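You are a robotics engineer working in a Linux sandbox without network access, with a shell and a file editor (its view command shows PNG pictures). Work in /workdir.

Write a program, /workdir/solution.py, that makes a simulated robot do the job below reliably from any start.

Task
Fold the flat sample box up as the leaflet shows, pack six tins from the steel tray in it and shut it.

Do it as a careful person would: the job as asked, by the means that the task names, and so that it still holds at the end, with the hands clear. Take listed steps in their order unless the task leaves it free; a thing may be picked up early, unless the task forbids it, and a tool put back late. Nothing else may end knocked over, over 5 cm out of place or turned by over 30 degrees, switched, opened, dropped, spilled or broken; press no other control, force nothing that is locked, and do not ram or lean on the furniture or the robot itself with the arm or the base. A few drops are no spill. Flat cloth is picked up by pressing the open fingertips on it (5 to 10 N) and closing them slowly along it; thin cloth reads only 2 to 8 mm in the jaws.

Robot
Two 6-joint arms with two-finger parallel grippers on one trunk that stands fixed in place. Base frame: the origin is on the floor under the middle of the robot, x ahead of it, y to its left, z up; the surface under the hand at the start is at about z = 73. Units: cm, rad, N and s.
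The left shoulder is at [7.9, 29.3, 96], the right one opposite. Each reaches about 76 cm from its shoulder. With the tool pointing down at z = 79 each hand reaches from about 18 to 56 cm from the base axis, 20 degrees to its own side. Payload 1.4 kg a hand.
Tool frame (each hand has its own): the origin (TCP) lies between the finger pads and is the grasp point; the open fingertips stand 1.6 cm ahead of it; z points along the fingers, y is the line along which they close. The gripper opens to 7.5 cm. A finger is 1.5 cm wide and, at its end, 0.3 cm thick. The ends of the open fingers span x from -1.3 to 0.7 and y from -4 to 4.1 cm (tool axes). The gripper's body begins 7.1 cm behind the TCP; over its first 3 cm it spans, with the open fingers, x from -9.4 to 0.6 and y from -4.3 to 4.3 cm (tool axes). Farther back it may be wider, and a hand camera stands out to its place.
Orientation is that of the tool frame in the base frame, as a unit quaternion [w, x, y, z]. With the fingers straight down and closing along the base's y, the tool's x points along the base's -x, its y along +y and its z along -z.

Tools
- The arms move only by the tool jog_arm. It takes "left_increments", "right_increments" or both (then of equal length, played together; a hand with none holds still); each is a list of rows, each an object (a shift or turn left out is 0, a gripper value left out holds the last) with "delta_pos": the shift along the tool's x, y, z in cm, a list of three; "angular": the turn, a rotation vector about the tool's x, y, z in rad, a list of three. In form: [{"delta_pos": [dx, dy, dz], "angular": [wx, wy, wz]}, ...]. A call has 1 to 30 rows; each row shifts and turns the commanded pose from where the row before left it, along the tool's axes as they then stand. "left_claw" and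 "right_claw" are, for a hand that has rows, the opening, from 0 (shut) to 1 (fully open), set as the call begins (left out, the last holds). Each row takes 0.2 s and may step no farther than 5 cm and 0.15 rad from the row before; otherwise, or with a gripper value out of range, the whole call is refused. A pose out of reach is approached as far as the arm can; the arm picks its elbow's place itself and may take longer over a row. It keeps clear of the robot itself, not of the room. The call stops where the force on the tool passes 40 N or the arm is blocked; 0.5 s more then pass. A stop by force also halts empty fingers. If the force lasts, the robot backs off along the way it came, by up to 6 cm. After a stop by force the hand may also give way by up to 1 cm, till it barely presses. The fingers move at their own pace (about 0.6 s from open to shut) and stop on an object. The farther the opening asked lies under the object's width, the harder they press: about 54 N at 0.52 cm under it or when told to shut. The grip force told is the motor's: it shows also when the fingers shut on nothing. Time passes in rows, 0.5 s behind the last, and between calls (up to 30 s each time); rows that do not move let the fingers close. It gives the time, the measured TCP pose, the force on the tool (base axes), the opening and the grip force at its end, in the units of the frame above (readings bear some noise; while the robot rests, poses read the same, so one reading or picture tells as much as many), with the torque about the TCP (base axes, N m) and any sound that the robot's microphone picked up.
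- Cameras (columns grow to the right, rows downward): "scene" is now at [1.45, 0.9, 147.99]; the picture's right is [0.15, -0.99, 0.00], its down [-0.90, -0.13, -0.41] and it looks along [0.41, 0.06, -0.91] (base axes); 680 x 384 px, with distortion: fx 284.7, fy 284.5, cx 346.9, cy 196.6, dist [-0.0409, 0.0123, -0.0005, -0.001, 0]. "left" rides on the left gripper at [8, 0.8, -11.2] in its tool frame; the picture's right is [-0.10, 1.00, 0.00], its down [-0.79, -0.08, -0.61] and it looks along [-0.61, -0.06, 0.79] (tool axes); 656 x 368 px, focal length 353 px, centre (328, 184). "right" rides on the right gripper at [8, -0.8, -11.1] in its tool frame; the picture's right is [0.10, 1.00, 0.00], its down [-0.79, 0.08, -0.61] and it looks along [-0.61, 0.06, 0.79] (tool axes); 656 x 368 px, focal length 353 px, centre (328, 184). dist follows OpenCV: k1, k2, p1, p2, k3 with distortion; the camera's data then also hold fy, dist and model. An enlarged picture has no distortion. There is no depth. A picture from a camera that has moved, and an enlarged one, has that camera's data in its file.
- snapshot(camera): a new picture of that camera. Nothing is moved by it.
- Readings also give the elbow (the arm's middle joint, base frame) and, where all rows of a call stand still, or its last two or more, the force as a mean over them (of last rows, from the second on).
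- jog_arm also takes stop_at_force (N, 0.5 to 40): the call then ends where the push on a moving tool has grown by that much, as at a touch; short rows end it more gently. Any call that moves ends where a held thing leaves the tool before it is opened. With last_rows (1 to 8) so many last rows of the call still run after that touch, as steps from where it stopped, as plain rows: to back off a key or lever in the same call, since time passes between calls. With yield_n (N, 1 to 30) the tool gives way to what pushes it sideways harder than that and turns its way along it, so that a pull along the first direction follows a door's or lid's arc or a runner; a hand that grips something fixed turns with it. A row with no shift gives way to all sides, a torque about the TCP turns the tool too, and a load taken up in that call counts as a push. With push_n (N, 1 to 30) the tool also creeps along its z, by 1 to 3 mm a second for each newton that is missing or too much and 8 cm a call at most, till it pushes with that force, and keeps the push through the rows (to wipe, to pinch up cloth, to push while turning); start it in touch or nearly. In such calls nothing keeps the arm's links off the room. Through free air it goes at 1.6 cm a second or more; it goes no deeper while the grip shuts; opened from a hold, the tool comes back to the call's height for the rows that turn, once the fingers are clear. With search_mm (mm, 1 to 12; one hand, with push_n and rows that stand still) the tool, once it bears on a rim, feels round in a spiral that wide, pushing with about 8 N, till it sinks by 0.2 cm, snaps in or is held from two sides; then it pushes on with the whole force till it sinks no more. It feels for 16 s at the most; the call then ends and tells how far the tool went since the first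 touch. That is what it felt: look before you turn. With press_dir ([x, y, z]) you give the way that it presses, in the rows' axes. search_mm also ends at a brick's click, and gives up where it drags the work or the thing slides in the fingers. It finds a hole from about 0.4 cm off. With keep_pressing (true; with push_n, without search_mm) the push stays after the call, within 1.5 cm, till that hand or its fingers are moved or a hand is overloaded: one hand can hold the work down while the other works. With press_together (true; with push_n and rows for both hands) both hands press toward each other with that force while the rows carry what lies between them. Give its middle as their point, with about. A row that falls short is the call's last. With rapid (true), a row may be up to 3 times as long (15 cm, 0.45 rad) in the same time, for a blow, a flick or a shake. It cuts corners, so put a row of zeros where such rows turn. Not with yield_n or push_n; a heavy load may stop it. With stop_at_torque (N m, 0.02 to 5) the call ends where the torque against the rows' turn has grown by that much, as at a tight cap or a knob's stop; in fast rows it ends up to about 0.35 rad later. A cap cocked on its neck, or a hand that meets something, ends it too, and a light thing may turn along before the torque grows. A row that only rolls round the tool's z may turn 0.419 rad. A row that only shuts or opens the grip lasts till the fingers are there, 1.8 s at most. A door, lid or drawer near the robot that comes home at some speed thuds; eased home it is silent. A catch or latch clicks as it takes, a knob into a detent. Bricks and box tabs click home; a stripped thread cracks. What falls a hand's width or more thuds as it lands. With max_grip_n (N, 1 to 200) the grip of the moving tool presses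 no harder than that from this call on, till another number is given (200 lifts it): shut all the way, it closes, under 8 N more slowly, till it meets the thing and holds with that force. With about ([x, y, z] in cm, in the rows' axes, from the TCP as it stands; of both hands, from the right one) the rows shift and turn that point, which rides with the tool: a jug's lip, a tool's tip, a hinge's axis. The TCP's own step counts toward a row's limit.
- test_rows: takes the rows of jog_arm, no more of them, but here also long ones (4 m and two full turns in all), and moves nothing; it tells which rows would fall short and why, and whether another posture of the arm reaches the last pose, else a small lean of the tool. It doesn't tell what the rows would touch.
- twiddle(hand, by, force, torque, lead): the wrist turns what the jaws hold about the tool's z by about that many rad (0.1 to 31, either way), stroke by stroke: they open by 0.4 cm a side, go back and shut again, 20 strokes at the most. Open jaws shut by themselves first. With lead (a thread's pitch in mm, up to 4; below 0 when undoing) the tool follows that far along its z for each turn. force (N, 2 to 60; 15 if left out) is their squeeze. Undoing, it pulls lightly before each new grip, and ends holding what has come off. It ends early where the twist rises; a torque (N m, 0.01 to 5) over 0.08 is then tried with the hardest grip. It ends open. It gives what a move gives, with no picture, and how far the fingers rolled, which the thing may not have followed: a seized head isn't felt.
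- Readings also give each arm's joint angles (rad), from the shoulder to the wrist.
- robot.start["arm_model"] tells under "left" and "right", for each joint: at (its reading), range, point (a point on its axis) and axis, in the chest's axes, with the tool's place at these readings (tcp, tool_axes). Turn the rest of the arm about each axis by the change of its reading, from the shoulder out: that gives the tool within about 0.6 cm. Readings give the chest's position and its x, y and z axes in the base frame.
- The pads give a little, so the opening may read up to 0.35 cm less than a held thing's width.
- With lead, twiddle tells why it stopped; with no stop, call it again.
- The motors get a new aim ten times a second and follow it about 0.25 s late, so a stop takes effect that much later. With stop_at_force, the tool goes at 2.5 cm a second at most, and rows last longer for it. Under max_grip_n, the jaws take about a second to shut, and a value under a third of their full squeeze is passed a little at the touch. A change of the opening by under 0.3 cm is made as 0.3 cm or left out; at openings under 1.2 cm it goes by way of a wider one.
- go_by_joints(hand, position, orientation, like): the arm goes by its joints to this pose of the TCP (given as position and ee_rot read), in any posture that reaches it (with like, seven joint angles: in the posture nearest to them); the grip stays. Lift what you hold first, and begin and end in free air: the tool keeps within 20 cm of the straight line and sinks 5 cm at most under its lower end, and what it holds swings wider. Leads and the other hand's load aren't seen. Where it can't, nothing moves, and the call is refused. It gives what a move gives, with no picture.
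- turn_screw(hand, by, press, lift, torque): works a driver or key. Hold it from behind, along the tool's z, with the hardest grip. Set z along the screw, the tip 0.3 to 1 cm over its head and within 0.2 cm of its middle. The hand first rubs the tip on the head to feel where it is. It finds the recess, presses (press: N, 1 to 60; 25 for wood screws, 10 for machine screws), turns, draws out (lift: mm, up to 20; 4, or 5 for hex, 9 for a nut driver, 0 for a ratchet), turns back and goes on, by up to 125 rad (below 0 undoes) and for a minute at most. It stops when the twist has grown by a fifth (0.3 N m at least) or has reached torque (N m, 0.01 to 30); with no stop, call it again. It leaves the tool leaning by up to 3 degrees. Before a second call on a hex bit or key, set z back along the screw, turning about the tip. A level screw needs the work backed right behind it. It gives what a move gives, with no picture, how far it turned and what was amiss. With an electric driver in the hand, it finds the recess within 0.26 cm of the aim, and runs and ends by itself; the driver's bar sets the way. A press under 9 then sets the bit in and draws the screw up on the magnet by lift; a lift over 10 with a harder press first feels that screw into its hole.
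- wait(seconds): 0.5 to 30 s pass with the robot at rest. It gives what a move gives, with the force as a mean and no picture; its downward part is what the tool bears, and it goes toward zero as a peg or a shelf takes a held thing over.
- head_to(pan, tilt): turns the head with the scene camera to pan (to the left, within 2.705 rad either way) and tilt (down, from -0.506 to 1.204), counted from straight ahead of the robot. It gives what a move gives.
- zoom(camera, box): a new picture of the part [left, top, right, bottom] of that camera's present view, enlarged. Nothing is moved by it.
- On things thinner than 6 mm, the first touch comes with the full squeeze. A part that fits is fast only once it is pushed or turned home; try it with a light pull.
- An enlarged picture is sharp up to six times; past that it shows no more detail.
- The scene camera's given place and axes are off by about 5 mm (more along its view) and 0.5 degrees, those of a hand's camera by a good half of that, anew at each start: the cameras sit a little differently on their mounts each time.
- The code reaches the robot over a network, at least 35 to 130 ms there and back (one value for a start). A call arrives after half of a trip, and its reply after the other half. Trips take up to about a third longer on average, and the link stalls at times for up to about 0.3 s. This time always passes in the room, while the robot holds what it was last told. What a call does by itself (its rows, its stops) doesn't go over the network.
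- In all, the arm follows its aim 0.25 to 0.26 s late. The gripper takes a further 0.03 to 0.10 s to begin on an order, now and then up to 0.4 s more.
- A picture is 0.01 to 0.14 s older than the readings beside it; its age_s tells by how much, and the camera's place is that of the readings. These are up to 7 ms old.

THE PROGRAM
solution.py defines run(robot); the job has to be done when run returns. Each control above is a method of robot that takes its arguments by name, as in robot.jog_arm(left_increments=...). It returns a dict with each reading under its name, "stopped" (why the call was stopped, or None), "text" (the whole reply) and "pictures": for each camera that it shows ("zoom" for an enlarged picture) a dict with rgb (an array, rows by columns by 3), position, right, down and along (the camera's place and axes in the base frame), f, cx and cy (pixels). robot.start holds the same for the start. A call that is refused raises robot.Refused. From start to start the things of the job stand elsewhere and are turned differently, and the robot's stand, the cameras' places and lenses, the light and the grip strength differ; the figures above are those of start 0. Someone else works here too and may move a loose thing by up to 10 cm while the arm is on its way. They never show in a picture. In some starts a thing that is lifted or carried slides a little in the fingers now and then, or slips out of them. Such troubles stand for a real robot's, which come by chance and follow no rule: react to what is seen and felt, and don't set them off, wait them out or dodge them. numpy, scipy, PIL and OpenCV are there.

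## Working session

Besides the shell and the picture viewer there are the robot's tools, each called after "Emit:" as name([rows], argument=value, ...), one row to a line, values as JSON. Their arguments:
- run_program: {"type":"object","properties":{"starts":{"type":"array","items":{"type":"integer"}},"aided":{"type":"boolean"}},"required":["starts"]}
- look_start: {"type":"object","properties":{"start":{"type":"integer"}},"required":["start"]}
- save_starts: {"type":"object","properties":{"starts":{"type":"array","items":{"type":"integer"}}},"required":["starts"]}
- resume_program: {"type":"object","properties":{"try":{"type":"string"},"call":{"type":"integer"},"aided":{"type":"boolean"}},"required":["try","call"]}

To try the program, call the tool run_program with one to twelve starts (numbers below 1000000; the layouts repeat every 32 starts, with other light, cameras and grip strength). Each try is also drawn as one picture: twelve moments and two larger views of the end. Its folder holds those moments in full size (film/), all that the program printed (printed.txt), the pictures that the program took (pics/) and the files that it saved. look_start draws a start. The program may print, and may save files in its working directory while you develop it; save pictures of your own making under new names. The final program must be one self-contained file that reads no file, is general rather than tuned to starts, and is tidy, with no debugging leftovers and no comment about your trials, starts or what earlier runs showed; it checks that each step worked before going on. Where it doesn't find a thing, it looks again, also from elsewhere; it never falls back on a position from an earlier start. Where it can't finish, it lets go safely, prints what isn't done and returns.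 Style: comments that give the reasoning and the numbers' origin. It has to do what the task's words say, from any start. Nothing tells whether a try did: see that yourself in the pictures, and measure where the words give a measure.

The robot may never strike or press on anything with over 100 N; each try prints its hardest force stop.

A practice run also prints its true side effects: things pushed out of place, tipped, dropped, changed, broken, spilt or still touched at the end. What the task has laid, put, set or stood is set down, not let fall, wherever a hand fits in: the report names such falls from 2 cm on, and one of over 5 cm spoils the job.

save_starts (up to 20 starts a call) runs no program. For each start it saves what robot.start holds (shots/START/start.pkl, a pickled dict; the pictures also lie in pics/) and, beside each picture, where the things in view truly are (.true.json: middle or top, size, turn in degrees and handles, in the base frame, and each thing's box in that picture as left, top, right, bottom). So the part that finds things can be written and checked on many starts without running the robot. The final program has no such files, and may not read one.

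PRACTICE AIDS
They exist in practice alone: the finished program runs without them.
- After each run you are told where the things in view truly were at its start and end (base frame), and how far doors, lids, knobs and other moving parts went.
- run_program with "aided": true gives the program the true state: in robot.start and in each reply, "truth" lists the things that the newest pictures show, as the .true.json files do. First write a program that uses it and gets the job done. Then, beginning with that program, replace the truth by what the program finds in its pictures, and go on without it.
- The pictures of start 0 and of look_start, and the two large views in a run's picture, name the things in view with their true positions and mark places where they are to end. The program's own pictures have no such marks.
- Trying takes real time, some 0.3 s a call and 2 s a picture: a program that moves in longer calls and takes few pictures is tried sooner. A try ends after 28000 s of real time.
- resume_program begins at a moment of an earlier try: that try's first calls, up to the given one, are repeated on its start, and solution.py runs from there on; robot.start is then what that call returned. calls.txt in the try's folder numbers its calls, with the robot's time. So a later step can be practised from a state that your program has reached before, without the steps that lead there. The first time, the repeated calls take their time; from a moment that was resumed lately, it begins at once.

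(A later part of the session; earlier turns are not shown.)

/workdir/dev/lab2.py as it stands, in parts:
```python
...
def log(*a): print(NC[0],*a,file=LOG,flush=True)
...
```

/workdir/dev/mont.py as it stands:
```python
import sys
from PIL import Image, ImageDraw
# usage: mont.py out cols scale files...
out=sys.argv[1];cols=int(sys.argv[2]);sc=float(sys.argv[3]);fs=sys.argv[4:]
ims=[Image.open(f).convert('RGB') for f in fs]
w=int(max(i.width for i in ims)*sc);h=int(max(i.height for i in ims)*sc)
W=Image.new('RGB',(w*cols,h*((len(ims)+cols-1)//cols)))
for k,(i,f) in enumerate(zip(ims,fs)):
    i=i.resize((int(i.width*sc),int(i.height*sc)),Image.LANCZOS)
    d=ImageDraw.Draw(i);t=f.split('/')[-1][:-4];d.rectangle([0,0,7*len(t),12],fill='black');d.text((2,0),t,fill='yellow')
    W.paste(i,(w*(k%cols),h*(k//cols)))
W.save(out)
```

```bash
cd /workdir; cp -r dev/src dev/src_bak_075; grep TROUBLE runs/075_*/log.txt | cut -c1-230; python3 dev/mont.py /tmp/m.png 4 0.5 $(for d in runs/075_*; do ls $d/pics/*.png | sort -V | tail -1; done)
```

```text
runs/075_start128/log.txt:113 TROUBLE stopped in row 8 (right hand): the force on the tool passed its limit at 40 N (the readings are from after the stop); the commanded pose is now the measured one ['raise_side', 'fold_in_jaws', 
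runs/075_start128/log.txt:383 TROUBLE the ears block the inner wall ['double_front', 'roll_front', 'roll']
runs/075_start128/log.txt:420 TROUBLE the ears block the inner wall ['double_front', 'roll_front', 'roll']
runs/075_start129/log.txt:50 TROUBLE stopped in row 2 (right hand): the force on the tool passed its limit at 40 N (the readings are from after the stop); the commanded pose is now the measured one ['raise_side', 'fold_in_jaws', '
runs/075_start129/log.txt:66 TROUBLE stopped in row 1 (right hand): the force on the tool passed its limit at 40 N (the readings are from after the stop); the commanded pose is now the measured one ['raise_side', 'fold_in_jaws', '
runs/075_start129/log.txt:178 TROUBLE stopped in row 2 (right hand): the force on the tool passed its limit at 40 N (the readings are from after the stop); the commanded pose is now the measured one ['raise_side', 'fold_in_jaws', 
runs/075_start129/log.txt:219 TROUBLE stopped in row 8 (right hand): the force on the tool passed its limit at 40 N (the readings are from after the stop); the commanded pose is now the measured one ['raise_side', 'fold_in_jaws', 
runs/075_start129/log.txt:440 TROUBLE the ears block the inner wall ['double_front', 'roll_front', 'roll']
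runs/075_start131/log.txt:70 TROUBLE stopped in row 2 (right hand): the force on the tool passed its limit at 40 N (the readings are from after the stop); the commanded pose is now the measured one ['raise_side', 'fold_in_jaws', '
runs/075_start131/log.txt:274 TROUBLE a pose was out of reach ['fold_ear', 'turn', 'set_jaws', 'play']
runs/075_start131/log.txt:369 TROUBLE stopped in row 7 (right hand): the force on the tool passed its limit at 43 N (the readings are from after the stop); the commanded pose is now the measured one ['double_front', 'bend_front', 
runs/075_start131/log.txt:775 TROUBLE a tin is not where it was ['pack', 'take_tin']
runs/075_start134/log.txt:574 TROUBLE nothing to press on ['flatten_ear', 'hold', 'bear_down']
runs/075_start137/log.txt:105 TROUBLE stopped in row 2 (right hand): the force on the tool passed its limit at 40 N (the readings are from after the stop); the commanded pose is now the measured one ['raise_side', 'fold_in_jaws', 
runs/075_start139/log.txt:603 TROUBLE nothing to press on ['flatten_ear', 'hold', 'bear_down']
runs/075_start139/log.txt:620 TROUBLE nothing to press on ['flatten_ear', 'hold', 'bear_down']
runs/075_start140/log.txt:123 TROUBLE stopped in row 8 (right hand): the force on the tool passed its limit at 40 N (the readings are from after the stop); the commanded pose is now the measured one ['raise_side', 'fold_in_jaws', 
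runs/075_start140/log.txt:218 TROUBLE the jaws have missed the card ['fold_ear', 'turn']
runs/075_start140/log.txt:408 TROUBLE nothing to press on ['double_front', 'press_tabs', 'press', 'hold', 'bear_down']
runs/075_start147/log.txt:34 TROUBLE stopped in row 1 (right hand): the force on the tool passed its limit at 40 N (the readings are from after the stop); the commanded pose is now the measured one ['raise_side', 'fold_in_jaws', '
runs/075_start147/log.txt:614 TROUBLE nothing to press on ['flatten_ear', 'hold', 'bear_down']
runs/075_start147/log.txt:633 TROUBLE nothing to press on ['flatten_ear', 'hold', 'bear_down']
runs/075_start147/log.txt:676 TROUBLE the fingertips slip off the card ['flatten_ear', 'hold']
runs/075_start147/log.txt:809 TROUBLE a tin is not where it was ['pack', 'pass_on', 'take_tin']
runs/075_start150/log.txt:58 TROUBLE stopped in row 2 (right hand): the force on the tool passed its limit at 40 N (the readings are from after the stop); the commanded pose is now the measured one ['raise_side', 'fold_in_jaws', '
runs/075_start150/log.txt:166 TROUBLE stopped in row 8 (right hand): the force on the tool passed its limit at 40 N (the readings are from after the stop); the commanded pose is now the measured one ['raise_side', 'fold_in_jaws', 
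runs/075_start150/log.txt:407 TROUBLE the ears block the inner wall ['double_front', 'roll_front', 'roll']
runs/075_start150/log.txt:678 TROUBLE a tin is not where it was ['pack', 'take_tin']
runs/075_start156/log.txt:755 TROUBLE the tin came down on something ['pack', 'set_tin']
```

View /tmp/m.png

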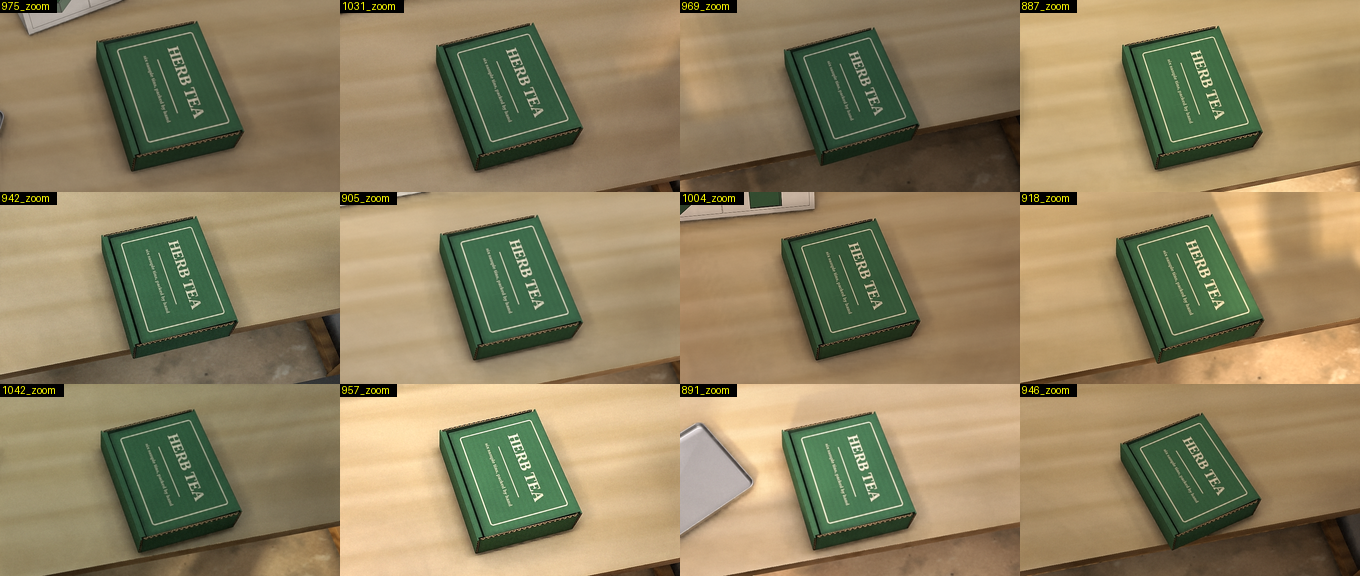

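```bash
cd /workdir; for s in 134 140; do grep TINS runs/075_start$s/log.txt | grep -v "packed \[\]" | tail -3 | cut -c1-250; done; echo; awk '$1>=603 && $1<=700' runs/075_start147/log.txt | grep -v "TEXT" | cut -c1-200 | head -120
```

```text
834 TINS 6 edge 29.8 tray 58,28,13 stand ['68,-34,92,16'] loose 0 packed ['-5.6,2.5', '-0.3,-3.2', '5.2,3.0', '-5.8,-3.3', '4.8,-3.0', '-0.3,2.7']
873 TINS 6 edge 29.8 tray 58,28,13 stand ['68,-34,92,16'] loose 0 packed ['-5.6,2.5', '-0.3,-3.2', '5.2,3.0', '-5.8,-3.3', '4.8,-3.0', '-0.3,2.7']
885 TINS 6 edge 29.8 tray 58,28,13 stand ['68,-34,92,16'] loose 0 packed ['-5.6,2.5', '-0.3,-3.2', '5.2,3.0', '-5.8,-3.3', '4.8,-3.0', '-0.3,2.7']
813 TINS 6 edge 27.8 tray 51,14,12 stand ['68,-52,91,-1'] loose 0 packed ['-6.0,-3.6', '-5.8,2.3', '4.9,-2.9', '-1.0,-3.3', '-0.4,2.6', '5.1,2.9']
852 TINS 6 edge 27.8 tray 51,14,12 stand ['68,-52,91,-1'] loose 0 packed ['-6.0,-3.6', '-5.8,2.3', '4.9,-2.9', '-1.0,-3.3', '-0.4,2.6', '5.1,2.9']
863 TINS 6 edge 27.8 tray 51,14,12 stand ['68,-52,91,-1'] loose 0 packed ['-6.0,-3.6', '-5.8,2.3', '4.9,-2.9', '-1.0,-3.3', '-0.4,2.6', '5.1,2.9']

604 l tip -6.4,6.8,8.8 z -0.00,-0.49,-0.87 e -0.1,0.2,0.1 F -2,4,1 M 0.08,0.05,0.05 w 0.0 44
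605 check l 130/152 w0/382 s114 box 40.7,-20.8,1.1  front=89 rim=85 inner=94 flap=53 far=89 farF=89 farB=77 farW=92 near=89 nearF=89 nearB=80 nearW=94
606 l tip -6.3,6.6,6.4 z 0.00,-0.49,-0.87 e 0.1,0.1,0.2 F 1,-2,2 M 0.05,0.03,0.05 w 0.0 44
607 l tip -6.2,6.5,5.6 z 0.00,-0.49,-0.87 e 0.0,0.1,0.1 F 0,1,2 M 0.09,-0.01,0.03 w 0.0 44
608 l tip -6.2,6.5,5.3 z -0.00,-0.49,-0.87 e 0.1,0.0,0.2 F -1,-0,2 M 0.10,0.03,0.04 w 0.0 44
609 l tip -6.2,6.4,5.2 z 0.00,-0.50,-0.87 e 0.1,-0.1,0.4 F -1,-1,3 M 0.09,0.03,0.05 w 0.0 44
610 l tip -6.0,6.3,4.9 z 0.01,-0.51,-0.86 e 0.2,-0.2,0.5 F -4,4,2 M 0.00,0.02,0.04 w 0.0 44
611 l tip -6.2,6.1,4.6 z 0.00,-0.51,-0.86 e 0.2,-0.4,0.6 F -4,5,4 M 0.07,0.02,0.03 w 0.0 43
612 l tip -6.0,5.9,4.4 z 0.01,-0.52,-0.86 e 0.3,-0.6,0.7 F -2,2,5 M 0.06,0.05,0.06 w 0.0 44
613 l tip -5.9,5.7,4.1 z 0.01,-0.52,-0.85 e 0.3,-0.8,0.8 F -1,1,6 M 0.06,0.09,0.00 w 0.0 43
614 l tip -5.9,5.5,3.9 z 0.01,-0.53,-0.85 e 0.4,-0.9,0.9 F -1,3,4 M 0.05,0.02,0.04 w 0.0 43
614 TROUBLE nothing to press on ['flatten_ear', 'hold', 'bear_down']
615 l tip -5.9,5.3,4.0 z 0.01,-0.52,-0.85 e -0.1,-0.2,0.2 F 1,0,1 M -0.02,-0.02,-0.01 w 0.0 44
616 l tip -5.9,7.4,8.5 z 0.02,-0.52,-0.86 e -0.0,-0.2,-0.0 F 2,-5,-1 M -0.02,-0.02,0.05 w 0.0 43
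618 l tip -9.5,59.0,24.9 z 0.01,0.01,-1.00 e 0.1,-0.0,0.4 F -1,0,-2 M -0.02,-0.07,-0.02 w 0.0 44
620 SURVEY  229/249 w0/692 s216 box 40.8,-20.5,1.0  front=89 rim=85 inner=94 flap=54 far=89 farF=89 farB=80 farW=92 near=89 nearF=89 nearB=82 nearW=94
621 TINS 6 edge 30.2 tray 56,19,45 stand ['65,-59,94,-3'] loose 6 packed []
621 STEP pressing the far back ear home t=857 real=1638
621 PLAN right m0.9 z 0.0,0.3,-0.9 | at -6,8,7 z -0.0,-0.5,-0.9
623 l tip -6.2,6.8,8.8 z -0.01,-0.49,-0.87 e 0.1,0.0,0.2 F -4,8,1 M -0.00,0.00,0.07 w 0.0 44
624 check l 130/153 w0/385 s113 box 40.7,-20.7,1.0  front=89 rim=85 inner=94 flap=54 far=89 farF=89 farB=80 farW=92 near=89 nearF=89 nearB=82 nearW=94
625 l tip -6.3,6.6,6.3 z -0.00,-0.49,-0.87 e 0.0,0.1,0.2 F -1,2,2 M 0.09,0.05,0.04 w 0.0 43
626 l tip -6.3,6.6,5.6 z -0.00,-0.49,-0.87 e 0.1,0.0,0.2 F 1,0,3 M 0.04,0.05,0.00 w 0.0 43
627 l tip -6.3,6.4,5.4 z -0.00,-0.50,-0.87 e 0.1,-0.1,0.3 F 1,1,2 M 0.02,0.04,-0.01 w 0.0 44
628 l tip -6.1,6.3,5.1 z -0.00,-0.50,-0.87 e 0.2,-0.2,0.4 F -2,4,3 M 0.06,0.03,0.01 w 0.0 44
629 l tip -6.1,6.2,4.9 z 0.00,-0.50,-0.86 e 0.2,-0.3,0.6 F 0,1,5 M 0.05,-0.01,-0.01 w 0.0 43
630 l tip -6.0,6.0,4.8 z 0.01,-0.51,-0.86 e 0.3,-0.5,0.7 F -1,1,4 M 0.08,0.05,0.01 w 0.0 44
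631 l tip -5.9,5.8,4.4 z 0.01,-0.52,-0.85 e 0.4,-0.6,0.7 F -1,2,5 M 0.08,0.02,0.07 w 0.0 43
632 l tip -5.8,5.7,4.3 z 0.01,-0.53,-0.85 e 0.4,-0.8,0.9 F -1,2,6 M 0.14,0.06,0.00 w 0.0 44
633 l tip -5.8,5.5,4.1 z 0.01,-0.53,-0.85 e 0.5,-1.0,1.0 F -1,1,6 M 0.06,0.06,0.02 w 0.0 43
633 TROUBLE nothing to press on ['flatten_ear', 'hold', 'bear_down']
634 l tip -5.9,5.3,4.2 z 0.02,-0.53,-0.85 e -0.0,-0.2,0.1 F 3,-4,0 M 0.05,0.06,0.02 w 0.0 44
635 l tip -5.6,7.3,8.7 z 0.02,-0.52,-0.85 e 0.1,-0.1,-0.0 F 2,-4,-2 M -0.06,-0.10,0.06 w 0.0 44
637 l tip -9.7,58.9,24.8 z 0.01,0.01,-1.00 e -0.0,-0.0,0.3 F 5,1,1 M -0.04,-0.01,-0.07 w 0.0 43
639 SURVEY  229/250 w0/691 s216 box 40.8,-20.5,1.0  front=89 rim=85 inner=94 flap=54 far=89 farF=89 farB=80 farW=92 near=89 nearF=89 nearB=83 nearW=94
640 TINS 6 edge 30.2 tray 56,19,45 stand ['65,-58,94,-3'] loose 6 packed []
640 STEP pressing the far back ear home t=885 real=1679
640 PLAN slide right at -10,0,4 z 0.0,0.0,-1.0 | at -10,0,8 z 0.0,0.0,-1.0 to 41.0,-21.0,6.0
641 r tip -10.0,-0.2,7.1 z 0.01,0.00,-1.00 e -0.3,-0.2,0.4 F 3,1,-2 M 0.01,0.04,-0.03 w 3.49 0
642 check r 13/15 w4/244 s8 box 41.0,-19.4,0.8  front=89 rim=85 inner=94 flap=54 far=89 farF=89 farB=80 farW=92 near=89 nearF=89 nearB=83 nearW=94
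643 r tip -10.0,0.1,2.6 z 0.01,0.00,-1.00 e -0.3,0.1,0.5 F -1,-1,3 M -0.04,0.06,0.04 w 3.49 0
644 r tip -10.0,0.1,2.5 z 0.01,0.00,-1.00 e -0.3,0.1,0.4 F -1,1,1 M -0.03,0.05,0.02 w 0.23 30
645 r tip -9.9,-2.4,2.5 z 0.01,0.00,-1.00 e -0.3,0.1,0.3 F 2,4,4 M -0.17,0.11,-0.01 w 0.23 31
646 r tip -10.0,-2.5,2.5 z 0.01,0.00,-1.00 e -0.4,-0.0,0.3 F -0,1,0 M -0.07,0.02,-0.04 w 3.53 0
647 r tip -9.9,-2.4,7.0 z 0.01,0.00,-1.00 e -0.2,0.1,0.3 F 0,-0,-3 M 0.06,-0.05,0.03 w 3.53 0
648 r tip -11.7,-23.9,24.9 z 0.00,0.00,-1.00 e -0.2,0.0,0.5 F -1,1,-3 M -0.10,-0.01,0.02 w 3.53 0
650 SURVEY  225/250 w1/687 s209 box 40.8,-22.1,5.7  front=89 rim=85 inner=94 flap=55 far=90 farF=89 farB=81 farW=92 near=89 nearF=89 nearB=83 nearW=94
651 TINS 6 edge 30.2 tray 56,19,45 stand ['65,-59,94,-3'] loose 6 packed []
651 PLAN right m1.0 z 0.0,0.3,-0.9 | at -6,8,7 z -0.0,-0.5,-0.9
653 l tip -6.1,6.8,8.9 z -0.04,-0.49,-0.87 e 0.2,0.1,0.2 F 1,-3,1 M 0.11,-0.01,0.03 w 0.0 44
654 check l 117/132 w0/376 s106 box 40.8,-22.2,6.0  front=89 rim=85 inner=94 flap=54 far=90 farF=89 farB=81 farW=92 near=89 nearF=89 nearB=83 nearW=94
655 l tip -6.2,6.7,6.3 z -0.04,-0.49,-0.87 e 0.2,0.2,0.1 F -0,0,2 M 0.04,0.08,0.00 w 0.0 43
656 l tip -6.2,6.6,5.6 z -0.04,-0.49,-0.87 e 0.1,0.1,0.2 F -1,2,1 M 0.06,0.04,-0.01 w 0.0 43
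657 l tip -6.2,6.5,5.3 z -0.04,-0.49,-0.87 e 0.2,-0.0,0.3 F 1,-0,2 M 0.10,0.04,0.05 w 0.0 43
658 l tip -6.1,6.4,5.1 z -0.04,-0.50,-0.87 e 0.2,-0.2,0.4 F -1,4,1 M -0.02,0.00,0.03 w 0.0 43
659 l tip -6.1,6.1,4.9 z -0.04,-0.50,-0.86 e 0.2,-0.4,0.5 F 0,-0,4 M 0.05,0.01,0.05 w 0.0 44
660 l tip -6.1,5.9,4.7 z -0.03,-0.51,-0.86 e 0.2,-0.6,0.6 F -2,4,4 M 0.07,0.05,-0.09 w 0.0 43
661 l tip -6.0,5.8,4.3 z -0.03,-0.52,-0.86 e 0.4,-0.7,0.7 F -0,0,5 M 0.10,-0.01,0.04 w 0.0 43
662 l tip -6.0,5.6,4.1 z -0.03,-0.52,-0.85 e 0.4,-0.9,0.9 F 1,-1,5 M 0.11,-0.02,0.01 w 0.0 44
663 l tip -5.9,5.4,3.8 z -0.03,-0.53,-0.85 e 0.5,-1.1,0.9 F -0,-1,6 M 0.11,-0.00,0.03 w 0.0 44
664 l tip -6.0,5.7,3.5 z -0.03,-0.52,-0.86 e 1.8,-3.9,2.6 F -0,-1,15 M 0.13,-0.04,-0.01 w 0.0 43
665 l tip -6.4,6.5,7.4 z -0.05,-0.49,-0.87 e -0.0,-0.0,-0.3 F 2,-6,-1 M 0.08,-0.02,-0.02 w 0.0 43
666 l tip -6.6,7.0,6.0 z -0.04,-0.49,-0.87 e -0.0,0.0,-0.1 F 2,-2,1 M 0.03,-0.01,-0.02 w 0.0 44
667 l tip -6.6,6.9,5.6 z -0.04,-0.49,-0.87 e -0.0,-0.0,0.1 F 1,-1,2 M 0.06,0.01,0.00 w 0.0 44
668 l tip -6.5,6.8,5.3 z -0.04,-0.50,-0.87 e 0.1,-0.2,0.3 F -0,-1,3 M 0.04,-0.02,0.00 w 0.0 43
669 l tip -6.4,6.6,5.1 z -0.04,-0.50,-0.86 e 0.2,-0.3,0.4 F 0,-1,4 M 0.11,-0.00,0.03 w 0.0 42
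670 l tip -6.4,6.5,4.9 z -0.04,-0.51,-0.86 e 0.2,-0.5,0.5 F 0,0,5 M 0.06,0.03,0.00 w 0.0 44
671 l tip -6.4,6.3,4.7 z -0.03,-0.52,-0.86 e 0.2,-0.6,0.6 F -1,1,4 M 0.15,0.08,-0.01 w 0.0 43
672 l tip -6.3,6.2,4.5 z -0.03,-0.52,-0.85 e 0.3,-0.8,0.8 F 2,-3,4 M 0.09,-0.04,0.07 w 0.0 43
673 l tip -6.2,6.0,4.3 z -0.03,-0.53,-0.85 e 0.3,-0.9,0.9 F -4,5,5 M 0.09,-0.02,0.06 w 0.0 44
674 l tip -6.1,5.8,3.9 z -0.03,-0.53,-0.85 e 0.4,-1.1,1.0 F -2,4,7 M 0.03,0.04,0.02 w 0.0 44
675 l tip -6.3,6.2,3.5 z -0.04,-0.51,-0.86 e 1.7,-4.0,2.6 F 1,-4,15 M 0.20,-0.10,-0.03 w 0.0 44
676 l tip -6.7,7.0,7.4 z -0.04,-0.49,-0.87 e -0.1,0.1,-0.3 F 5,-8,-2 M 0.09,0.01,-0.03 w 0.0 44
676 TROUBLE the fingertips slip off the card ['flatten_ear', 'hold']
677 l tip -6.9,7.0,7.4 z -0.04,-0.48,-0.88 e -0.1,-0.1,-0.0 F -2,5,2 M -0.03,0.02,-0.04 w 0.0 44
678 l tip -6.6,8.7,11.8 z -0.03,-0.48,-0.88 e -0.1,-0.2,-0.2 F 1,-3,-1 M -0.04,-0.05,0.07 w 0.0 44
680 l tip -4.5,60.6,25.0 z 0.01,0.00,-1.00 e 0.0,-0.4,0.6 F 4,1,3 M -0.01,-0.04,-0.02 w 0.0 43
681 l tip -4.7,61.0,24.6 z -0.01,0.01,-1.00 e -0.1,0.0,0.2 F 0,0,2 M -0.07,0.02,-0.00 w 0.0 43
683 SURVEY  228/249 w0/687 s216 box 40.6,-21.5,5.0  front=89 rim=85 inner=94 flap=54 far=90 farF=89 farB=81 farW=92 near=89 nearF=89 nearB=83 nearW=94
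684 TINS 6 edge 30.2 tray 56,19,45 stand ['65,-59,94,-3'] loose 6 packed []
684 STEP pressing the far back ear home t=947 real=1770
684 PLAN right m1.5 z -0.0,0.3,-0.9 | at -6,8,7 z -0.0,-0.5,-0.9
685 l tip -6.1,7.3,7.9 z -0.04,-0.49,-0.87 e 0.2,0.5,-0.7 F -4,4,2 M -0.01,-0.06,-0.01 w 0.0 44
686 l tip -6.2,6.8,8.4 z -0.04,-0.50,-0.87 e 0.1,0.0,-0.2 F 1,1,-4 M -0.05,-0.07,-0.04 w 0.0 43
687 check l 53/55 w0/381 s51 box 40.4,-21.8,5.3  front=89 rim=85 inner=94 flap=54 far=90 farF=89 farB=80 farW=92 near=89 nearF=89 nearB=83 nearW=94
688 l tip -6.2,6.4,6.5 z -0.04,-0.50,-0.87 e 0.1,-0.1,0.3 F -2,3,3 M 0.07,0.00,0.00 w 0.0 43
689 l tip -6.2,6.3,5.8 z -0.05,-0.50,-0.87 e 0.1,-0.2,0.5 F -1,1,2 M 0.02,0.04,0.02 w 0.0 43
690 l tip -6.2,6.3,5.4 z -0.04,-0.50,-0.87 e 0.2,-0.3,0.5 F -2,4,2 M 0.04,0.03,-0.05 w 0.0 44
691 l tip -6.1,5.9,5.3 z -0.05,-0.51,-0.86 e 0.1,-0.6,0.9 F -2,3,6 M 0.06,-0.07,-0.02 w 0.0 43
692 l tip -6.0,6.5,4.8 z -0.03,-0.49,-0.87 e 0.5,-3.3,3.2 F -1,1,14 M 0.00,-0.21,0.01 w 0.0 43
693 r tip 6.2,-10.8,9.2 z -0.01,0.34,-0.94 e -0.2,0.1,0.3 F -9,2,0 M -0.03,0.00,0.08 w 0.0 42
694 check r 68/75 w0/304 s62 box 40.2,-21.6,5.4  front=89 rim=85 inner=94 flap=54 far=90 farF=89 farB=79 farW=92 near=89 nearF=89 nearB=83 nearW=94
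695 r tip 6.2,-9.6,4.0 z -0.00,0.34,-0.94 e -0.1,0.0,0.5 F 1,-0,2 M -0.04,0.06,0.04 w 0.0 43
696 r tip 5.9,-7.4,3.3 z 0.08,0.33,-0.94 e -0.3,0.1,0.2 F 5,-1,-2 M -0.04,0.03,0.06 w 0.0 42
697 r tip 6.2,-6.3,3.5 z 0.18,0.29,-0.94 e -0.4,0.0,0.2 F 6,-2,-3 M 0.05,0.03,0.05 w 0.0 43
698 r tip 6.9,-5.1,3.7 z 0.27,0.21,-0.94 e -0.4,0.0,0.3 F 6,-2,-3 M 0.01,0.08,0.06 w 0.0 42
699 r tip 7.7,-4.3,3.5 z 0.32,0.11,-0.94 e -0.5,0.0,0.1 F 5,-2,-2 M 0.03,0.09,0.05 w 0.0 42
700 r tip 8.8,-3.8,3.4 z 0.34,-0.01,-0.94 e -0.7,0.1,0.0 F -1,0,-1 M -0.05,0.07,-0.01 w 0.0 42
```

```bash
cd /workdir; grep -n "def bear_down" -A52 dev/src/f_rig.py; awk '$1>=592 && $1<=640' runs/075_start139/log.txt | grep -v "TEXT" | cut -c1-200 | head -70
```

```text
121:    def bear_down(self, hand, pose, at, force, split=None):
122-        """Press on something level, by feel. Gives the pose at which the tool just bears.
123-
124-        With split (a level direction and a distance), both open fingertips are
125-        to bear: the hand is rocked till the load lies that far from between them.
126-        """
127-        _, points, joint_axes = arm_chain(hand, arm_angles(hand, pose)[0])
128-        levers = np.cross(joint_axes, at - points)
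129-        stiffness = np.linalg.inv(levers.T @ (levers / STIFFNESS[:, None]) / 100 + GIVE * np.eye(3))[2, 2]
130-        # The tips must stick before the joints are commanded to take a load, or they would stray.
131-        for sink in 3 / stiffness + np.arange(8) * max(0.2, 5 / stiffness):
132-            self.move(hand, shifted(pose, -sink * Z), speed=3)
133-            if self.force(hand)[2] > 6:
134-                break
135-        else:
136-            raise Trouble("nothing to press on")
137-        sink, rock, step = sink - (self.force(hand)[2] - 1) / stiffness, 0.0, 0.0
138-        axis, most = np.cross(split[0], Z) if split else X, 1.0
139-        for _ in range(6):
140-            seated = shifted(turn_about(at, rock * axis) @ pose, -sink * Z)
141-            self.play({hand: [self.command(hand, seated, -force * Z, at)]}, 4)
142-            felt = self.force(hand)[2] - 1
143-            off = 100 * (self.last[hand + "_moment"] @ axis) / max(felt, 8) - split[1] if split else 0.0
144-            # Once both tips bear, a degree moves the load from one to the other, so the steps halve.
145-            most /= 2 if off * step < 0 else 1
146-            # Beyond the table's edge the second tip never bears; 2.4 degrees put it well below the card.
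147-            step = 0.0 if -2 < off < 0.8 else np.clip(rock + rad(most) * np.sign(off), -0.07, 0.042) - rock
148-            if abs(felt - force) < 4 and abs(step) < 0.003:
149-                break
150-            sink += np.clip((force - felt) / stiffness, -0.4, 0.4) - 0.25 * OPEN * min(step, 0)
151-            rock += step
152-        return seated
153-
154-    def steer(self, targets, speed=7, push=None, **options):
155-        """A step to true poses under a load that changes slowly, as that of a yielding crease does.
156-
157-        Each joint is commanded as far beyond its goal as it last trailed its command.
158-        """
159-        paths = {}
160-        for hand, pose in targets.items():
161-            trail = arm_angles(hand, self.aim[hand])[0] - arm_angles(hand, read_pose(self.last, hand))[0]
162-            reading = self.command(hand, pose, (push or {}).get(hand))
163-            q = arm_angles(hand, reading)[0]
164-            paths[hand] = [arm_chain(hand, q + trail)[0] @ inverse(arm_chain(hand, q)[0]) @ reading]
165-        return self.play(paths, speed, **options)
166-
167-    def here(self, hand):
168-        """The true pose at which the tool is meant to rest."""
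169-        return self.world.pose_for(hand, self.aim[hand])
170-
171-    def balls(self, hand):
172-        return arm_balls(hand, self.world.tool(hand), self.world.true_joints(hand), self.world.opening[hand])
173-
592 r tip -8.3,-26.4,24.2 z -0.01,-0.01,-1.00 e -0.2,-0.0,-0.3 F 2,0,-2 M -0.03,0.03,0.01 w 7.49 0
593 l tip -6.4,6.6,8.4 z 0.23,-0.44,-0.87 e -0.1,-0.0,-0.2 F 0,2,2 M 0.09,0.04,0.01 w 0.0 40
594 check l 137/164 w1/403 s117 box 39.0,-19.4,2.4  front=90 rim=85 inner=94 flap=50 far=89 farF=89 farB=79 farW=97 near=89 nearF=89 nearB=85 nearW=92
595 l tip -6.4,6.6,6.0 z 0.23,-0.44,-0.87 e -0.1,0.0,0.0 F 0,-0,2 M 0.05,0.04,-0.04 w 0.0 41
596 l tip -6.4,6.4,5.4 z 0.23,-0.45,-0.87 e -0.2,-0.1,0.0 F 1,-2,1 M 0.10,0.05,-0.01 w 0.0 41
597 l tip -6.4,6.3,5.1 z 0.23,-0.45,-0.86 e -0.2,-0.1,0.1 F -0,1,3 M 0.06,0.05,-0.05 w 0.0 41
598 l tip -6.3,6.2,4.9 z 0.23,-0.45,-0.86 e -0.1,-0.3,0.2 F 1,-3,2 M 0.08,0.08,0.00 w 0.0 40
599 l tip -6.3,6.1,4.7 z 0.23,-0.46,-0.86 e -0.0,-0.4,0.4 F -0,1,4 M 0.06,0.14,-0.04 w 0.0 41
600 l tip -6.2,5.9,4.5 z 0.24,-0.47,-0.85 e -0.0,-0.5,0.4 F -0,1,5 M 0.09,0.07,-0.02 w 0.0 41
601 l tip -6.2,5.8,4.3 z 0.24,-0.47,-0.85 e 0.0,-0.6,0.6 F -0,1,5 M 0.07,0.10,-0.02 w 0.0 41
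602 l tip -6.1,5.7,4.0 z 0.24,-0.47,-0.85 e 0.1,-0.8,0.7 F 1,-1,5 M 0.09,0.09,-0.01 w 0.0 41
603 l tip -6.1,5.5,3.9 z 0.24,-0.48,-0.85 e 0.1,-0.9,0.8 F -2,2,5 M 0.07,0.09,0.04 w 0.0 41
603 TROUBLE nothing to press on ['flatten_ear', 'hold', 'bear_down']
604 l tip -6.0,5.4,4.0 z 0.24,-0.48,-0.84 e 0.1,-0.1,0.1 F 0,-3,-1 M 0.10,0.03,0.06 w 0.0 41
605 l tip -6.9,7.2,8.4 z 0.24,-0.48,-0.84 e -0.0,-0.1,-0.1 F 2,-5,-2 M -0.06,-0.06,0.02 w 0.0 41
606 l tip -6.5,57.6,24.1 z -0.01,-0.00,-1.00 e 0.1,-0.0,-0.3 F -1,-1,-4 M 0.03,-0.01,-0.04 w 0.0 41
608 SURVEY  218/239 w0/692 s205 box 39.3,-19.1,1.8  front=90 rim=85 inner=94 flap=50 far=89 farF=89 farB=79 farW=96 near=89 nearF=89 nearB=84 nearW=93
609 TINS 6 edge 19.2 tray 34,28,152 stand ['59,-25,93,26'] loose 6 packed []
609 STEP pressing the far back ear home t=864 real=1604
609 PLAN right m0.9 z 0.0,0.3,-0.9 | at -7,7,7 z 0.2,-0.4,-0.9
610 l tip -6.5,6.6,8.6 z 0.23,-0.44,-0.87 e -0.1,-0.1,0.1 F -2,1,-1 M 0.06,0.05,0.05 w 0.0 41
611 check l 136/159 w0/407 s119 box 39.1,-19.2,2.4  front=90 rim=85 inner=94 flap=50 far=89 farF=89 farB=80 farW=96 near=89 nearF=89 nearB=84 nearW=93
612 l tip -6.4,6.3,6.1 z 0.23,-0.44,-0.87 e -0.1,-0.2,0.1 F -0,4,2 M 0.05,0.02,-0.02 w 0.0 41
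613 l tip -6.4,6.4,5.3 z 0.23,-0.44,-0.87 e -0.1,-0.1,-0.0 F -0,0,1 M 0.06,0.03,-0.05 w 0.0 41
614 l tip -6.3,6.3,5.1 z 0.23,-0.44,-0.87 e -0.1,-0.2,0.1 F 1,1,2 M 0.06,0.04,-0.02 w 0.0 41
615 l tip -6.3,6.2,5.0 z 0.23,-0.45,-0.86 e -0.1,-0.3,0.2 F -1,-1,3 M 0.04,0.04,-0.02 w 0.0 41
616 l tip -6.3,6.1,4.7 z 0.23,-0.45,-0.86 e -0.0,-0.4,0.4 F 0,-0,3 M 0.09,0.10,-0.07 w 0.0 41
617 l tip -6.1,5.9,4.5 z 0.24,-0.46,-0.86 e 0.1,-0.6,0.4 F -1,2,3 M 0.05,0.06,0.00 w 0.0 41
618 l tip -6.2,5.7,4.3 z 0.24,-0.46,-0.85 e 0.1,-0.7,0.5 F -0,-1,3 M 0.08,0.05,-0.04 w 0.0 42
619 l tip -6.1,5.6,4.1 z 0.24,-0.47,-0.85 e 0.1,-0.8,0.7 F 0,1,6 M 0.13,0.07,-0.01 w 0.0 41
620 l tip -6.0,5.6,3.9 z 0.24,-0.47,-0.85 e 0.2,-0.9,0.8 F -1,-1,6 M 0.09,0.11,0.01 w 0.0 41
620 TROUBLE nothing to press on ['flatten_ear', 'hold', 'bear_down']
621 l tip -5.9,5.4,4.0 z 0.24,-0.48,-0.85 e 0.1,-0.2,0.1 F -1,0,-0 M -0.02,-0.08,-0.00 w 0.0 41
622 l tip -6.9,7.1,8.3 z 0.24,-0.48,-0.85 e 0.0,-0.2,-0.1 F 2,-6,-1 M -0.07,-0.10,-0.09 w 0.0 41
623 l tip -6.4,57.6,24.0 z -0.00,-0.00,-1.00 e 0.3,0.1,-0.4 F 3,1,2 M 0.06,-0.03,-0.04 w 0.0 41
625 SURVEY  219/237 w0/693 s209 box 39.3,-19.1,1.7  front=90 rim=85 inner=94 flap=50 far=89 farF=89 farB=80 farW=96 near=89 nearF=89 nearB=83 nearW=94
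626 TINS 6 edge 19.2 tray 34,28,152 stand ['59,-26,93,26'] loose 6 packed []
626 STEP pressing the far back ear home t=887 real=1637
626 PLAN slide right at 10,0,4 z -0.0,0.0,-1.0 | at 10,0,8 z -0.0,0.0,-1.0 to 41.0,-21.0,6.0
627 r tip 9.5,-0.3,6.4 z -0.02,-0.01,-1.00 e -0.2,-0.2,-0.3 F -8,-3,-0 M -0.02,-0.01,-0.06 w 3.46 0
628 check r 15/18 w6/262 s9 box 39.1,-18.6,2.0  front=90 rim=85 inner=94 flap=50 far=89 farF=89 farB=80 farW=96 near=89 nearF=89 nearB=83 nearW=94
629 r tip 9.6,-0.2,1.9 z -0.01,-0.01,-1.00 e -0.0,-0.2,-0.2 F 0,0,1 M 0.02,0.04,0.03 w 3.46 0
630 r tip 9.6,-0.2,1.9 z -0.01,-0.01,-1.00 e -0.1,-0.2,-0.3 F -1,-0,1 M -0.03,-0.04,0.03 w 0.24 28
631 r tip 11.3,-2.1,2.0 z -0.01,-0.01,-1.00 e -0.1,-0.3,-0.1 F -6,-1,2 M -0.02,-0.05,-0.11 w 0.24 28
632 r tip 11.3,-2.1,2.0 z -0.01,-0.01,-1.00 e -0.1,-0.3,-0.1 F -1,1,-1 M 0.03,-0.00,0.00 w 3.53 0
633 r tip 11.3,-2.0,6.1 z -0.02,-0.01,-1.00 e -0.2,-0.2,-0.7 F 0,-1,-3 M 0.01,-0.04,-0.02 w 3.53 0
634 r tip -11.7,-24.0,24.5 z -0.01,-0.01,-1.00 e -0.1,-0.0,0.1 F 5,-3,2 M -0.00,-0.04,0.05 w 3.53 0
636 SURVEY  232/249 w0/687 s223 box 41.1,-21.3,5.5  front=90 rim=85 inner=94 flap=50 far=90 farF=89 farB=80 farW=96 near=89 nearF=89 nearB=83 nearW=94
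637 TINS 6 edge 19.2 tray 34,28,151 stand ['59,-26,95,24'] loose 6 packed []
637 PLAN right m0.8 z 0.0,0.3,-0.9 | at -7,7,7 z 0.2,-0.5,-0.9
638 l tip -6.3,6.6,8.4 z 0.20,-0.45,-0.87 e 0.1,-0.1,-0.1 F 2,-5,-0 M 0.09,0.03,0.05 w 0.0 42
639 check l 141/165 w0/406 s123 box 40.8,-21.4,6.1  front=90 rim=85 inner=94 flap=50 far=90 farF=89 farB=80 farW=96 near=89 nearF=89 nearB=84 nearW=94
640 l tip -6.3,6.4,6.0 z 0.20,-0.46,-0.87 e 0.1,-0.1,0.0 F -0,4,2 M 0.03,0.01,-0.03 w 0.0 41
```

```bash
cd /workdir; cat > dev/t2.py <<'E'
import glob,re,numpy as np
rows=[]
for f in sorted(glob.glob('/workdir/runs/07[345]_*/log.txt')):
    L=[l.split() for l in open(f) if ' TEXT ' not in l];step=''
    for i,l in enumerate(L):
        if len(l)>2 and l[1]=='STEP': step=' '.join(l[2:6])
        if len(l)>2 and l[1]=='check' and i+1<len(L):
            h=l[2];seq=[]
            for m in L[i+1:]:
                if m[1]==h and m[2]=='tip': seq.append([np.array(m[k].split(','),float) for k in (3,5,9)]+[float(m[13])])
                else: break
            if len(seq)<2: continue
            t,z,F,w=seq[0]
            if w<0.05 and 5.4<t[2]<7 and 5.8<t[1]<8.8 and (step.startswith(('pressing','shutting','doubling'))):
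                low=min(s[0][2] for s in seq[:11]);k=int(np.argmin([s[0][2] for s in seq[:11]]))
                if max(s[2][2] for s in seq)<4: continue
                rows.append((f.split('/')[-2],step[:22],h,z.round(2),t[:2],seq[k][0],low<4.15))
from collections import Counter
C=Counter()
for r in rows:
    lean='in' if r[3][1]<-0.15 else 'out' if r[3][1]>0.15 else 'up'
    key=(r[1][:8],lean,round(abs(r[3][1])*4)/4)
    C[key+(('miss in' if r[5][1]<r[4][1] else 'miss out') if r[6] else 'ok',)]+=1
for k in sorted(C): print(k,C[k])
for r in rows:
    if r[6]: print(r)
print([ (r[4][1],r[5][1],r[5][2]) for r in rows if not r[6] and r[3][1]<-0.35][:60])
E
python3 dev/t2.py | sed 's/np.float64//g;s/array//g'; grep -n "^class .*Trouble\|^class Trouble" -A2 dev/src/*.py
```

```text
('doubling', 'up', 0.0, 'ok') 35
('pressing', 'in', 0.25, 'miss out') 2
('pressing', 'in', 0.25, 'ok') 4
('pressing', 'in', 0.5, 'miss in') 24
('pressing', 'in', 0.5, 'ok') 20
('pressing', 'in', 0.75, 'miss in') 7
('pressing', 'in', 0.75, 'miss out') 1
('pressing', 'in', 0.75, 'ok') 22
('shutting', 'in', 0.5, 'miss in') 2
('shutting', 'in', 0.5, 'ok') 3
('shutting', 'in', 0.75, 'miss in') 14
('shutting', 'in', 0.75, 'miss out') 1
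('shutting', 'in', 0.75, 'ok') 24
('073_start65', 'pressing the far back', 'l', ([ 0.21, -0.45, -0.87]), ([-3.3,  6.6]), ([-3.1,  6. ,  3.6]), np.True_)
('073_start68', 'pressing the far back', 'l', ([ 0.2 , -0.45, -0.87]), ([-3.3,  6.7]), ([-3. ,  5.9,  3.6]), np.True_)
('073_start71', 'pressing the far back', 'l', ([ 0.27, -0.61, -0.75]), ([-0.4,  6.7]), ([-0.3,  6. ,  4. ]), np.True_)
('073_start85', 'pressing the far back', 'l', ([ 0.23, -0.44, -0.87]), ([-6. ,  6.7]), ([-5.9,  5.8,  3.3]), np.True_)
('073_start90', 'pressing the far back', 'l', ([ 0.11, -0.24, -0.96]), ([-6.2,  6.4]), ([-6.8,  7.4,  2. ]), np.True_)
('073_start90', 'pressing the far back', 'l', ([ 0.12, -0.23, -0.97]), ([-6.3,  6.4]), ([-7. ,  7.3,  2. ]), np.True_)
('073_start90', 'pressing the far back', 'l', ([ 0.27, -0.61, -0.75]), ([-6.3,  6.5]), ([-5.7,  5.9,  4.1]), np.True_)
('073_start90', 'pressing the near back', 'l', ([-0.06, -0.66, -0.75]), ([0. , 6.7]), ([0.4, 6.1, 4. ]), np.True_)
('073_start90', 'shutting the lid t=129', 'l', ([ 0.26, -0.62, -0.74]), ([0.8, 6.7]), ([1.4, 6.3, 3.8]), np.True_)
('073_start90', 'shutting the lid t=134', 'l', ([-0.07, -0.67, -0.74]), ([0. , 6.7]), ([0.6, 6.3, 3.9]), np.True_)
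('073_start90', 'shutting the lid t=143', 'l', ([-0.05, -0.66, -0.75]), ([-0.5,  7.1]), ([-0. , 10.5, -0.4]), np.True_)
('073_start90', 'shutting the lid t=147', 'l', ([-0.04, -0.67, -0.74]), ([-0. ,  6.7]), ([0.4, 6.3, 3.9]), np.True_)
('073_start91', 'pressing the far back', 'l', ([ 0.34, -0.57, -0.75]), ([-3. ,  6.5]), ([-3.1,  6. ,  4.1]), np.True_)
('073_start94', 'shutting the lid t=931', 'l', ([ 0.08, -0.67, -0.74]), ([0.1, 6.7]), ([0.6, 6.3, 4. ]), np.True_)
('074_start109', 'shutting the lid t=114', 'l', ([-0.05, -0.66, -0.75]), ([2.9, 6.9]), ([3.3, 6.7, 4. ]), np.True_)
('074_start112', 'pressing the far back', 'l', ([ 0.21, -0.45, -0.87]), ([-3.4,  6.6]), ([-3.1,  5.5,  4.1]), np.True_)
('074_start112', 'pressing the far back', 'l', ([ 0.21, -0.45, -0.87]), ([-3.6,  6.5]), ([-3.1,  5.5,  3.9]), np.True_)
('074_start112', 'pressing the near back', 'l', ([-0.04, -0.67, -0.74]), ([3.2, 6.3]), ([3.5, 5.9, 4.1]), np.True_)
('074_start112', 'shutting the lid t=138', 'l', ([-0.05, -0.67, -0.74]), ([-0.3,  6.6]), ([0.1, 6.2, 4.1]), np.True_)
('074_start116', 'shutting the lid t=128', 'l', ([-0.07, -0.66, -0.75]), ([2.7, 6.8]), ([2.8, 6.5, 3.8]), np.True_)
('074_start122', 'pressing the far back', 'l', ([ 0.24, -0.44, -0.87]), ([-3.3,  6.5]), ([-2.7,  5.8,  3.4]), np.True_)
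('074_start122', 'shutting the lid t=123', 'l', ([ 0.26, -0.61, -0.75]), ([0.6, 6.8]), ([1.2, 6.3, 3.7]), np.True_)
('074_start123', 'pressing the far back', 'l', ([ 0.28, -0.61, -0.74]), ([-2.9,  6.9]), ([-3. ,  6.2,  3.8]), np.True_)
('074_start123', 'shutting the lid t=142', 'l', ([ 0.01, -0.67, -0.74]), ([0.1, 6.8]), ([0.2, 6.3, 4.1]), np.True_)
('074_start126', 'pressing the near back', 'l', ([-0.03, -0.67, -0.74]), ([2.6, 6.8]), ([2.9, 6.3, 4. ]), np.True_)
('074_start127', 'pressing the far back', 'l', ([ 0.28, -0.61, -0.74]), ([-3.4,  6.4]), ([-3.4,  5.9,  3.8]), np.True_)
('074_start127', 'pressing the near back', 'l', ([-0.06, -0.66, -0.75]), ([2.8, 6.8]), ([3. , 6.6, 4.1]), np.True_)
('074_start127', 'shutting the lid t=117', 'l', ([-0.05, -0.66, -0.75]), ([0.4, 6.6]), ([0.8, 6.3, 4. ]), np.True_)
('074_start98', 'shutting the lid t=130', 'l', ([-0.04, -0.66, -0.75]), ([-0.1,  6.9]), ([0.1, 6.4, 4.1]), np.True_)
('075_start129', 'pressing the far back', 'l', ([ 0.24, -0.43, -0.87]), ([-3.8,  6.5]), ([-3.5,  6. ,  3.5]), np.True_)
('075_start129', 'shutting the lid t=131', 'l', ([-0.05, -0.67, -0.74]), ([3.1, 6.7]), ([3.5, 6.4, 3.9]), np.True_)
('075_start131', 'pressing the far back', 'l', ([ 0.28, -0.6 , -0.75]), ([-3.1,  6.8]), ([-3. ,  6.3,  3.8]), np.True_)
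('075_start133', 'pressing the far back', 'l', ([ 0.2 , -0.46, -0.86]), ([-6.4,  6.5]), ([-6.5,  5.8,  3.5]), np.True_)
('075_start133', 'pressing the near back', 'l', ([-0.08, -0.66, -0.75]), ([6.1, 6.4]), ([6.1, 6.2, 4. ]), np.True_)
('075_start134', 'pressing the far back', 'l', ([ 0.22, -0.45, -0.87]), ([-3.2,  6.5]), ([-2.8,  5.6,  3.8]), np.True_)
('075_start134', 'pressing the far back', 'l', ([ 0.22, -0.45, -0.87]), ([-3.4,  6.6]), ([-3.2,  5.9,  3.4]), np.True_)
('075_start134', 'pressing the near back', 'l', ([-0.03, -0.49, -0.87]), ([2.9, 6.9]), ([3.1, 6.5, 3.9]), np.True_)
('075_start137', 'pressing the far back', 'l', ([ 0.21, -0.46, -0.87]), ([-3.5,  6.4]), ([-3.4,  5.9,  3.6]), np.True_)
('075_start137', 'shutting the lid t=116', 'l', ([-0.06, -0.67, -0.74]), ([2.7, 6.7]), ([3. , 6.1, 4. ]), np.True_)
('075_start139', 'pressing the far back', 'l', ([ 0.23, -0.44, -0.87]), ([-6.4,  6.6]), ([-6.1,  5.5,  3.9]), np.True_)
('075_start139', 'pressing the far back', 'l', ([ 0.23, -0.44, -0.87]), ([-6.4,  6.3]), ([-6. ,  5.6,  3.9]), np.True_)
('075_start139', 'pressing the far back', 'l', ([ 0.2 , -0.46, -0.87]), ([-6.3,  6.4]), ([-6.3,  5.8,  3.3]), np.True_)
('075_start139', 'pressing the near back', 'l', ([-0.07, -0.66, -0.74]), ([5.9, 6.6]), ([5.9, 6.6, 4.1]), np.True_)
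('075_start139', 'shutting the lid t=129', 'l', ([-0.07, -0.66, -0.74]), ([2.7, 6.6]), ([2.6, 6.5, 3.9]), np.True_)
('075_start140', 'pressing the near back', 'l', ([-0.04, -0.66, -0.75]), ([3. , 6.7]), ([3.3, 6.6, 4.1]), np.True_)
('075_start147', 'pressing the far back', 'l', ([ 0.  , -0.49, -0.87]), ([-6.3,  6.6]), ([-5.9,  5.5,  3.9]), np.True_)
('075_start147', 'pressing the far back', 'l', ([-0.  , -0.49, -0.87]), ([-6.3,  6.6]), ([-5.8,  5.5,  4.1]), np.True_)
('075_start147', 'pressing the far back', 'l', ([-0.04, -0.49, -0.87]), ([-6.2,  6.7]), ([-6. ,  5.7,  3.5]), np.True_)
('075_start150', 'shutting the lid t=127', 'l', ([-0.06, -0.67, -0.74]), ([3.4, 6.6]), ([3.5, 6.5, 3.9]), np.True_)
('075_start156', 'pressing the near back', 'l', ([-0.06, -0.67, -0.74]), ([3. , 6.8]), ([3.2, 6.4, 4. ]), np.True_)
('075_start157', 'shutting the lid t=127', 'l', ([ 0.23, -0.63, -0.74]), ([1. , 6.8]), ([1.1, 6.6, 3.9]), np.True_)
[((6.9), (6.6), (4.4)), ((7.2), (6.8), (4.5)), ((6.9), (6.5), (4.2)), ((6.7), (6.5), (4.7)), ((7.0), (6.6), (4.5)), ((6.8), (6.7), (4.3)), ((6.8), (6.3), (4.2)), ((6.6), (6.4), (4.9)), ((6.7), (6.3), (4.7)), ((7.0), (7.2), (4.7)), ((6.9), (7.0), (4.6)), ((6.6), (6.3), (4.7)), ((6.9), (6.6), (4.4)), ((6.8), (6.5), (4.4)), ((7.0), (6.7), (4.3)), ((6.9), (6.5), (4.2)), ((6.6), (6.1), (4.5)), ((6.6), (6.1), (4.2)), ((6.5), (5.6), (4.5)), ((6.6), (6.6), (4.2)), ((6.5), (6.5), (4.2)), ((6.8), (6.9), (4.2)), ((6.5), (6.8), (4.3)), ((6.4), (6.4), (4.4)), ((6.4), (6.4), (5.1)), ((6.9), (6.7), (4.8)), ((6.7), (6.7), (4.8)), ((6.9), (7.1), (4.8)), ((7.1), (6.7), (4.4)), ((6.5), (6.7), (5.0)), ((6.7), (6.6), (4.6)), ((6.8), (6.4), (4.3)), ((6.9), (6.6), (4.2)), ((7.0), (6.9), (4.9)), ((7.2), (7.1), (4.7)), ((6.8), (6.8), (4.8)), ((7.1), (6.8), (4.6)), ((6.9), (7.1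), (4.6)), ((6.8), (6.4), (4.6)), ((6.7), (6.7), (5.0)), ((6.7), (6.7), (4.4)), ((6.9), (6.5), (4.2)), ((6.3), (6.0), (4.2)), ((7.3), (7.1), (5.0)), ((6.6), (6.2), (4.2)), ((6.8), (6.6), (4.3)), ((6.8), (6.9), (4.8)), ((7.2), (6.8), (4.7)), ((6.7), (6.6), (4.9)), ((6.9), (6.9), (4.9)), ((7.0), (7.2), (4.6)), ((7.0), (7.2), (4.8)), ((7.1), (6.9), (4.6)), ((7.2), (6.7), (4.5)), ((6.9), (6.7), (4.4)), ((7.0), (7.0), (4.9)), ((6.8), (6.4), (4.2)), ((6.5), (6.2), (4.2)), ((6.5), (6.4), (4.4)), ((7.1), (6.6), (4.2))]
dev/src/f_rig.py:4:class Trouble(Exception):
dev/src/f_rig.py-5-    """A step did not go as it should."""
dev/src/f_rig.py-6-
--
dev/src/f_rig.py:8:class Jam(Trouble):
dev/src/f_rig.py-9-    """The card resists more than a crease does."""
dev/src/f_rig.py-10-
--
dev/src/f_rig.py:12:class Overload(Trouble):
dev/src/f_rig.py-13-    """The robot has stopped because the force on a tool read over 40 N."""
dev/src/f_rig.py-14-
```

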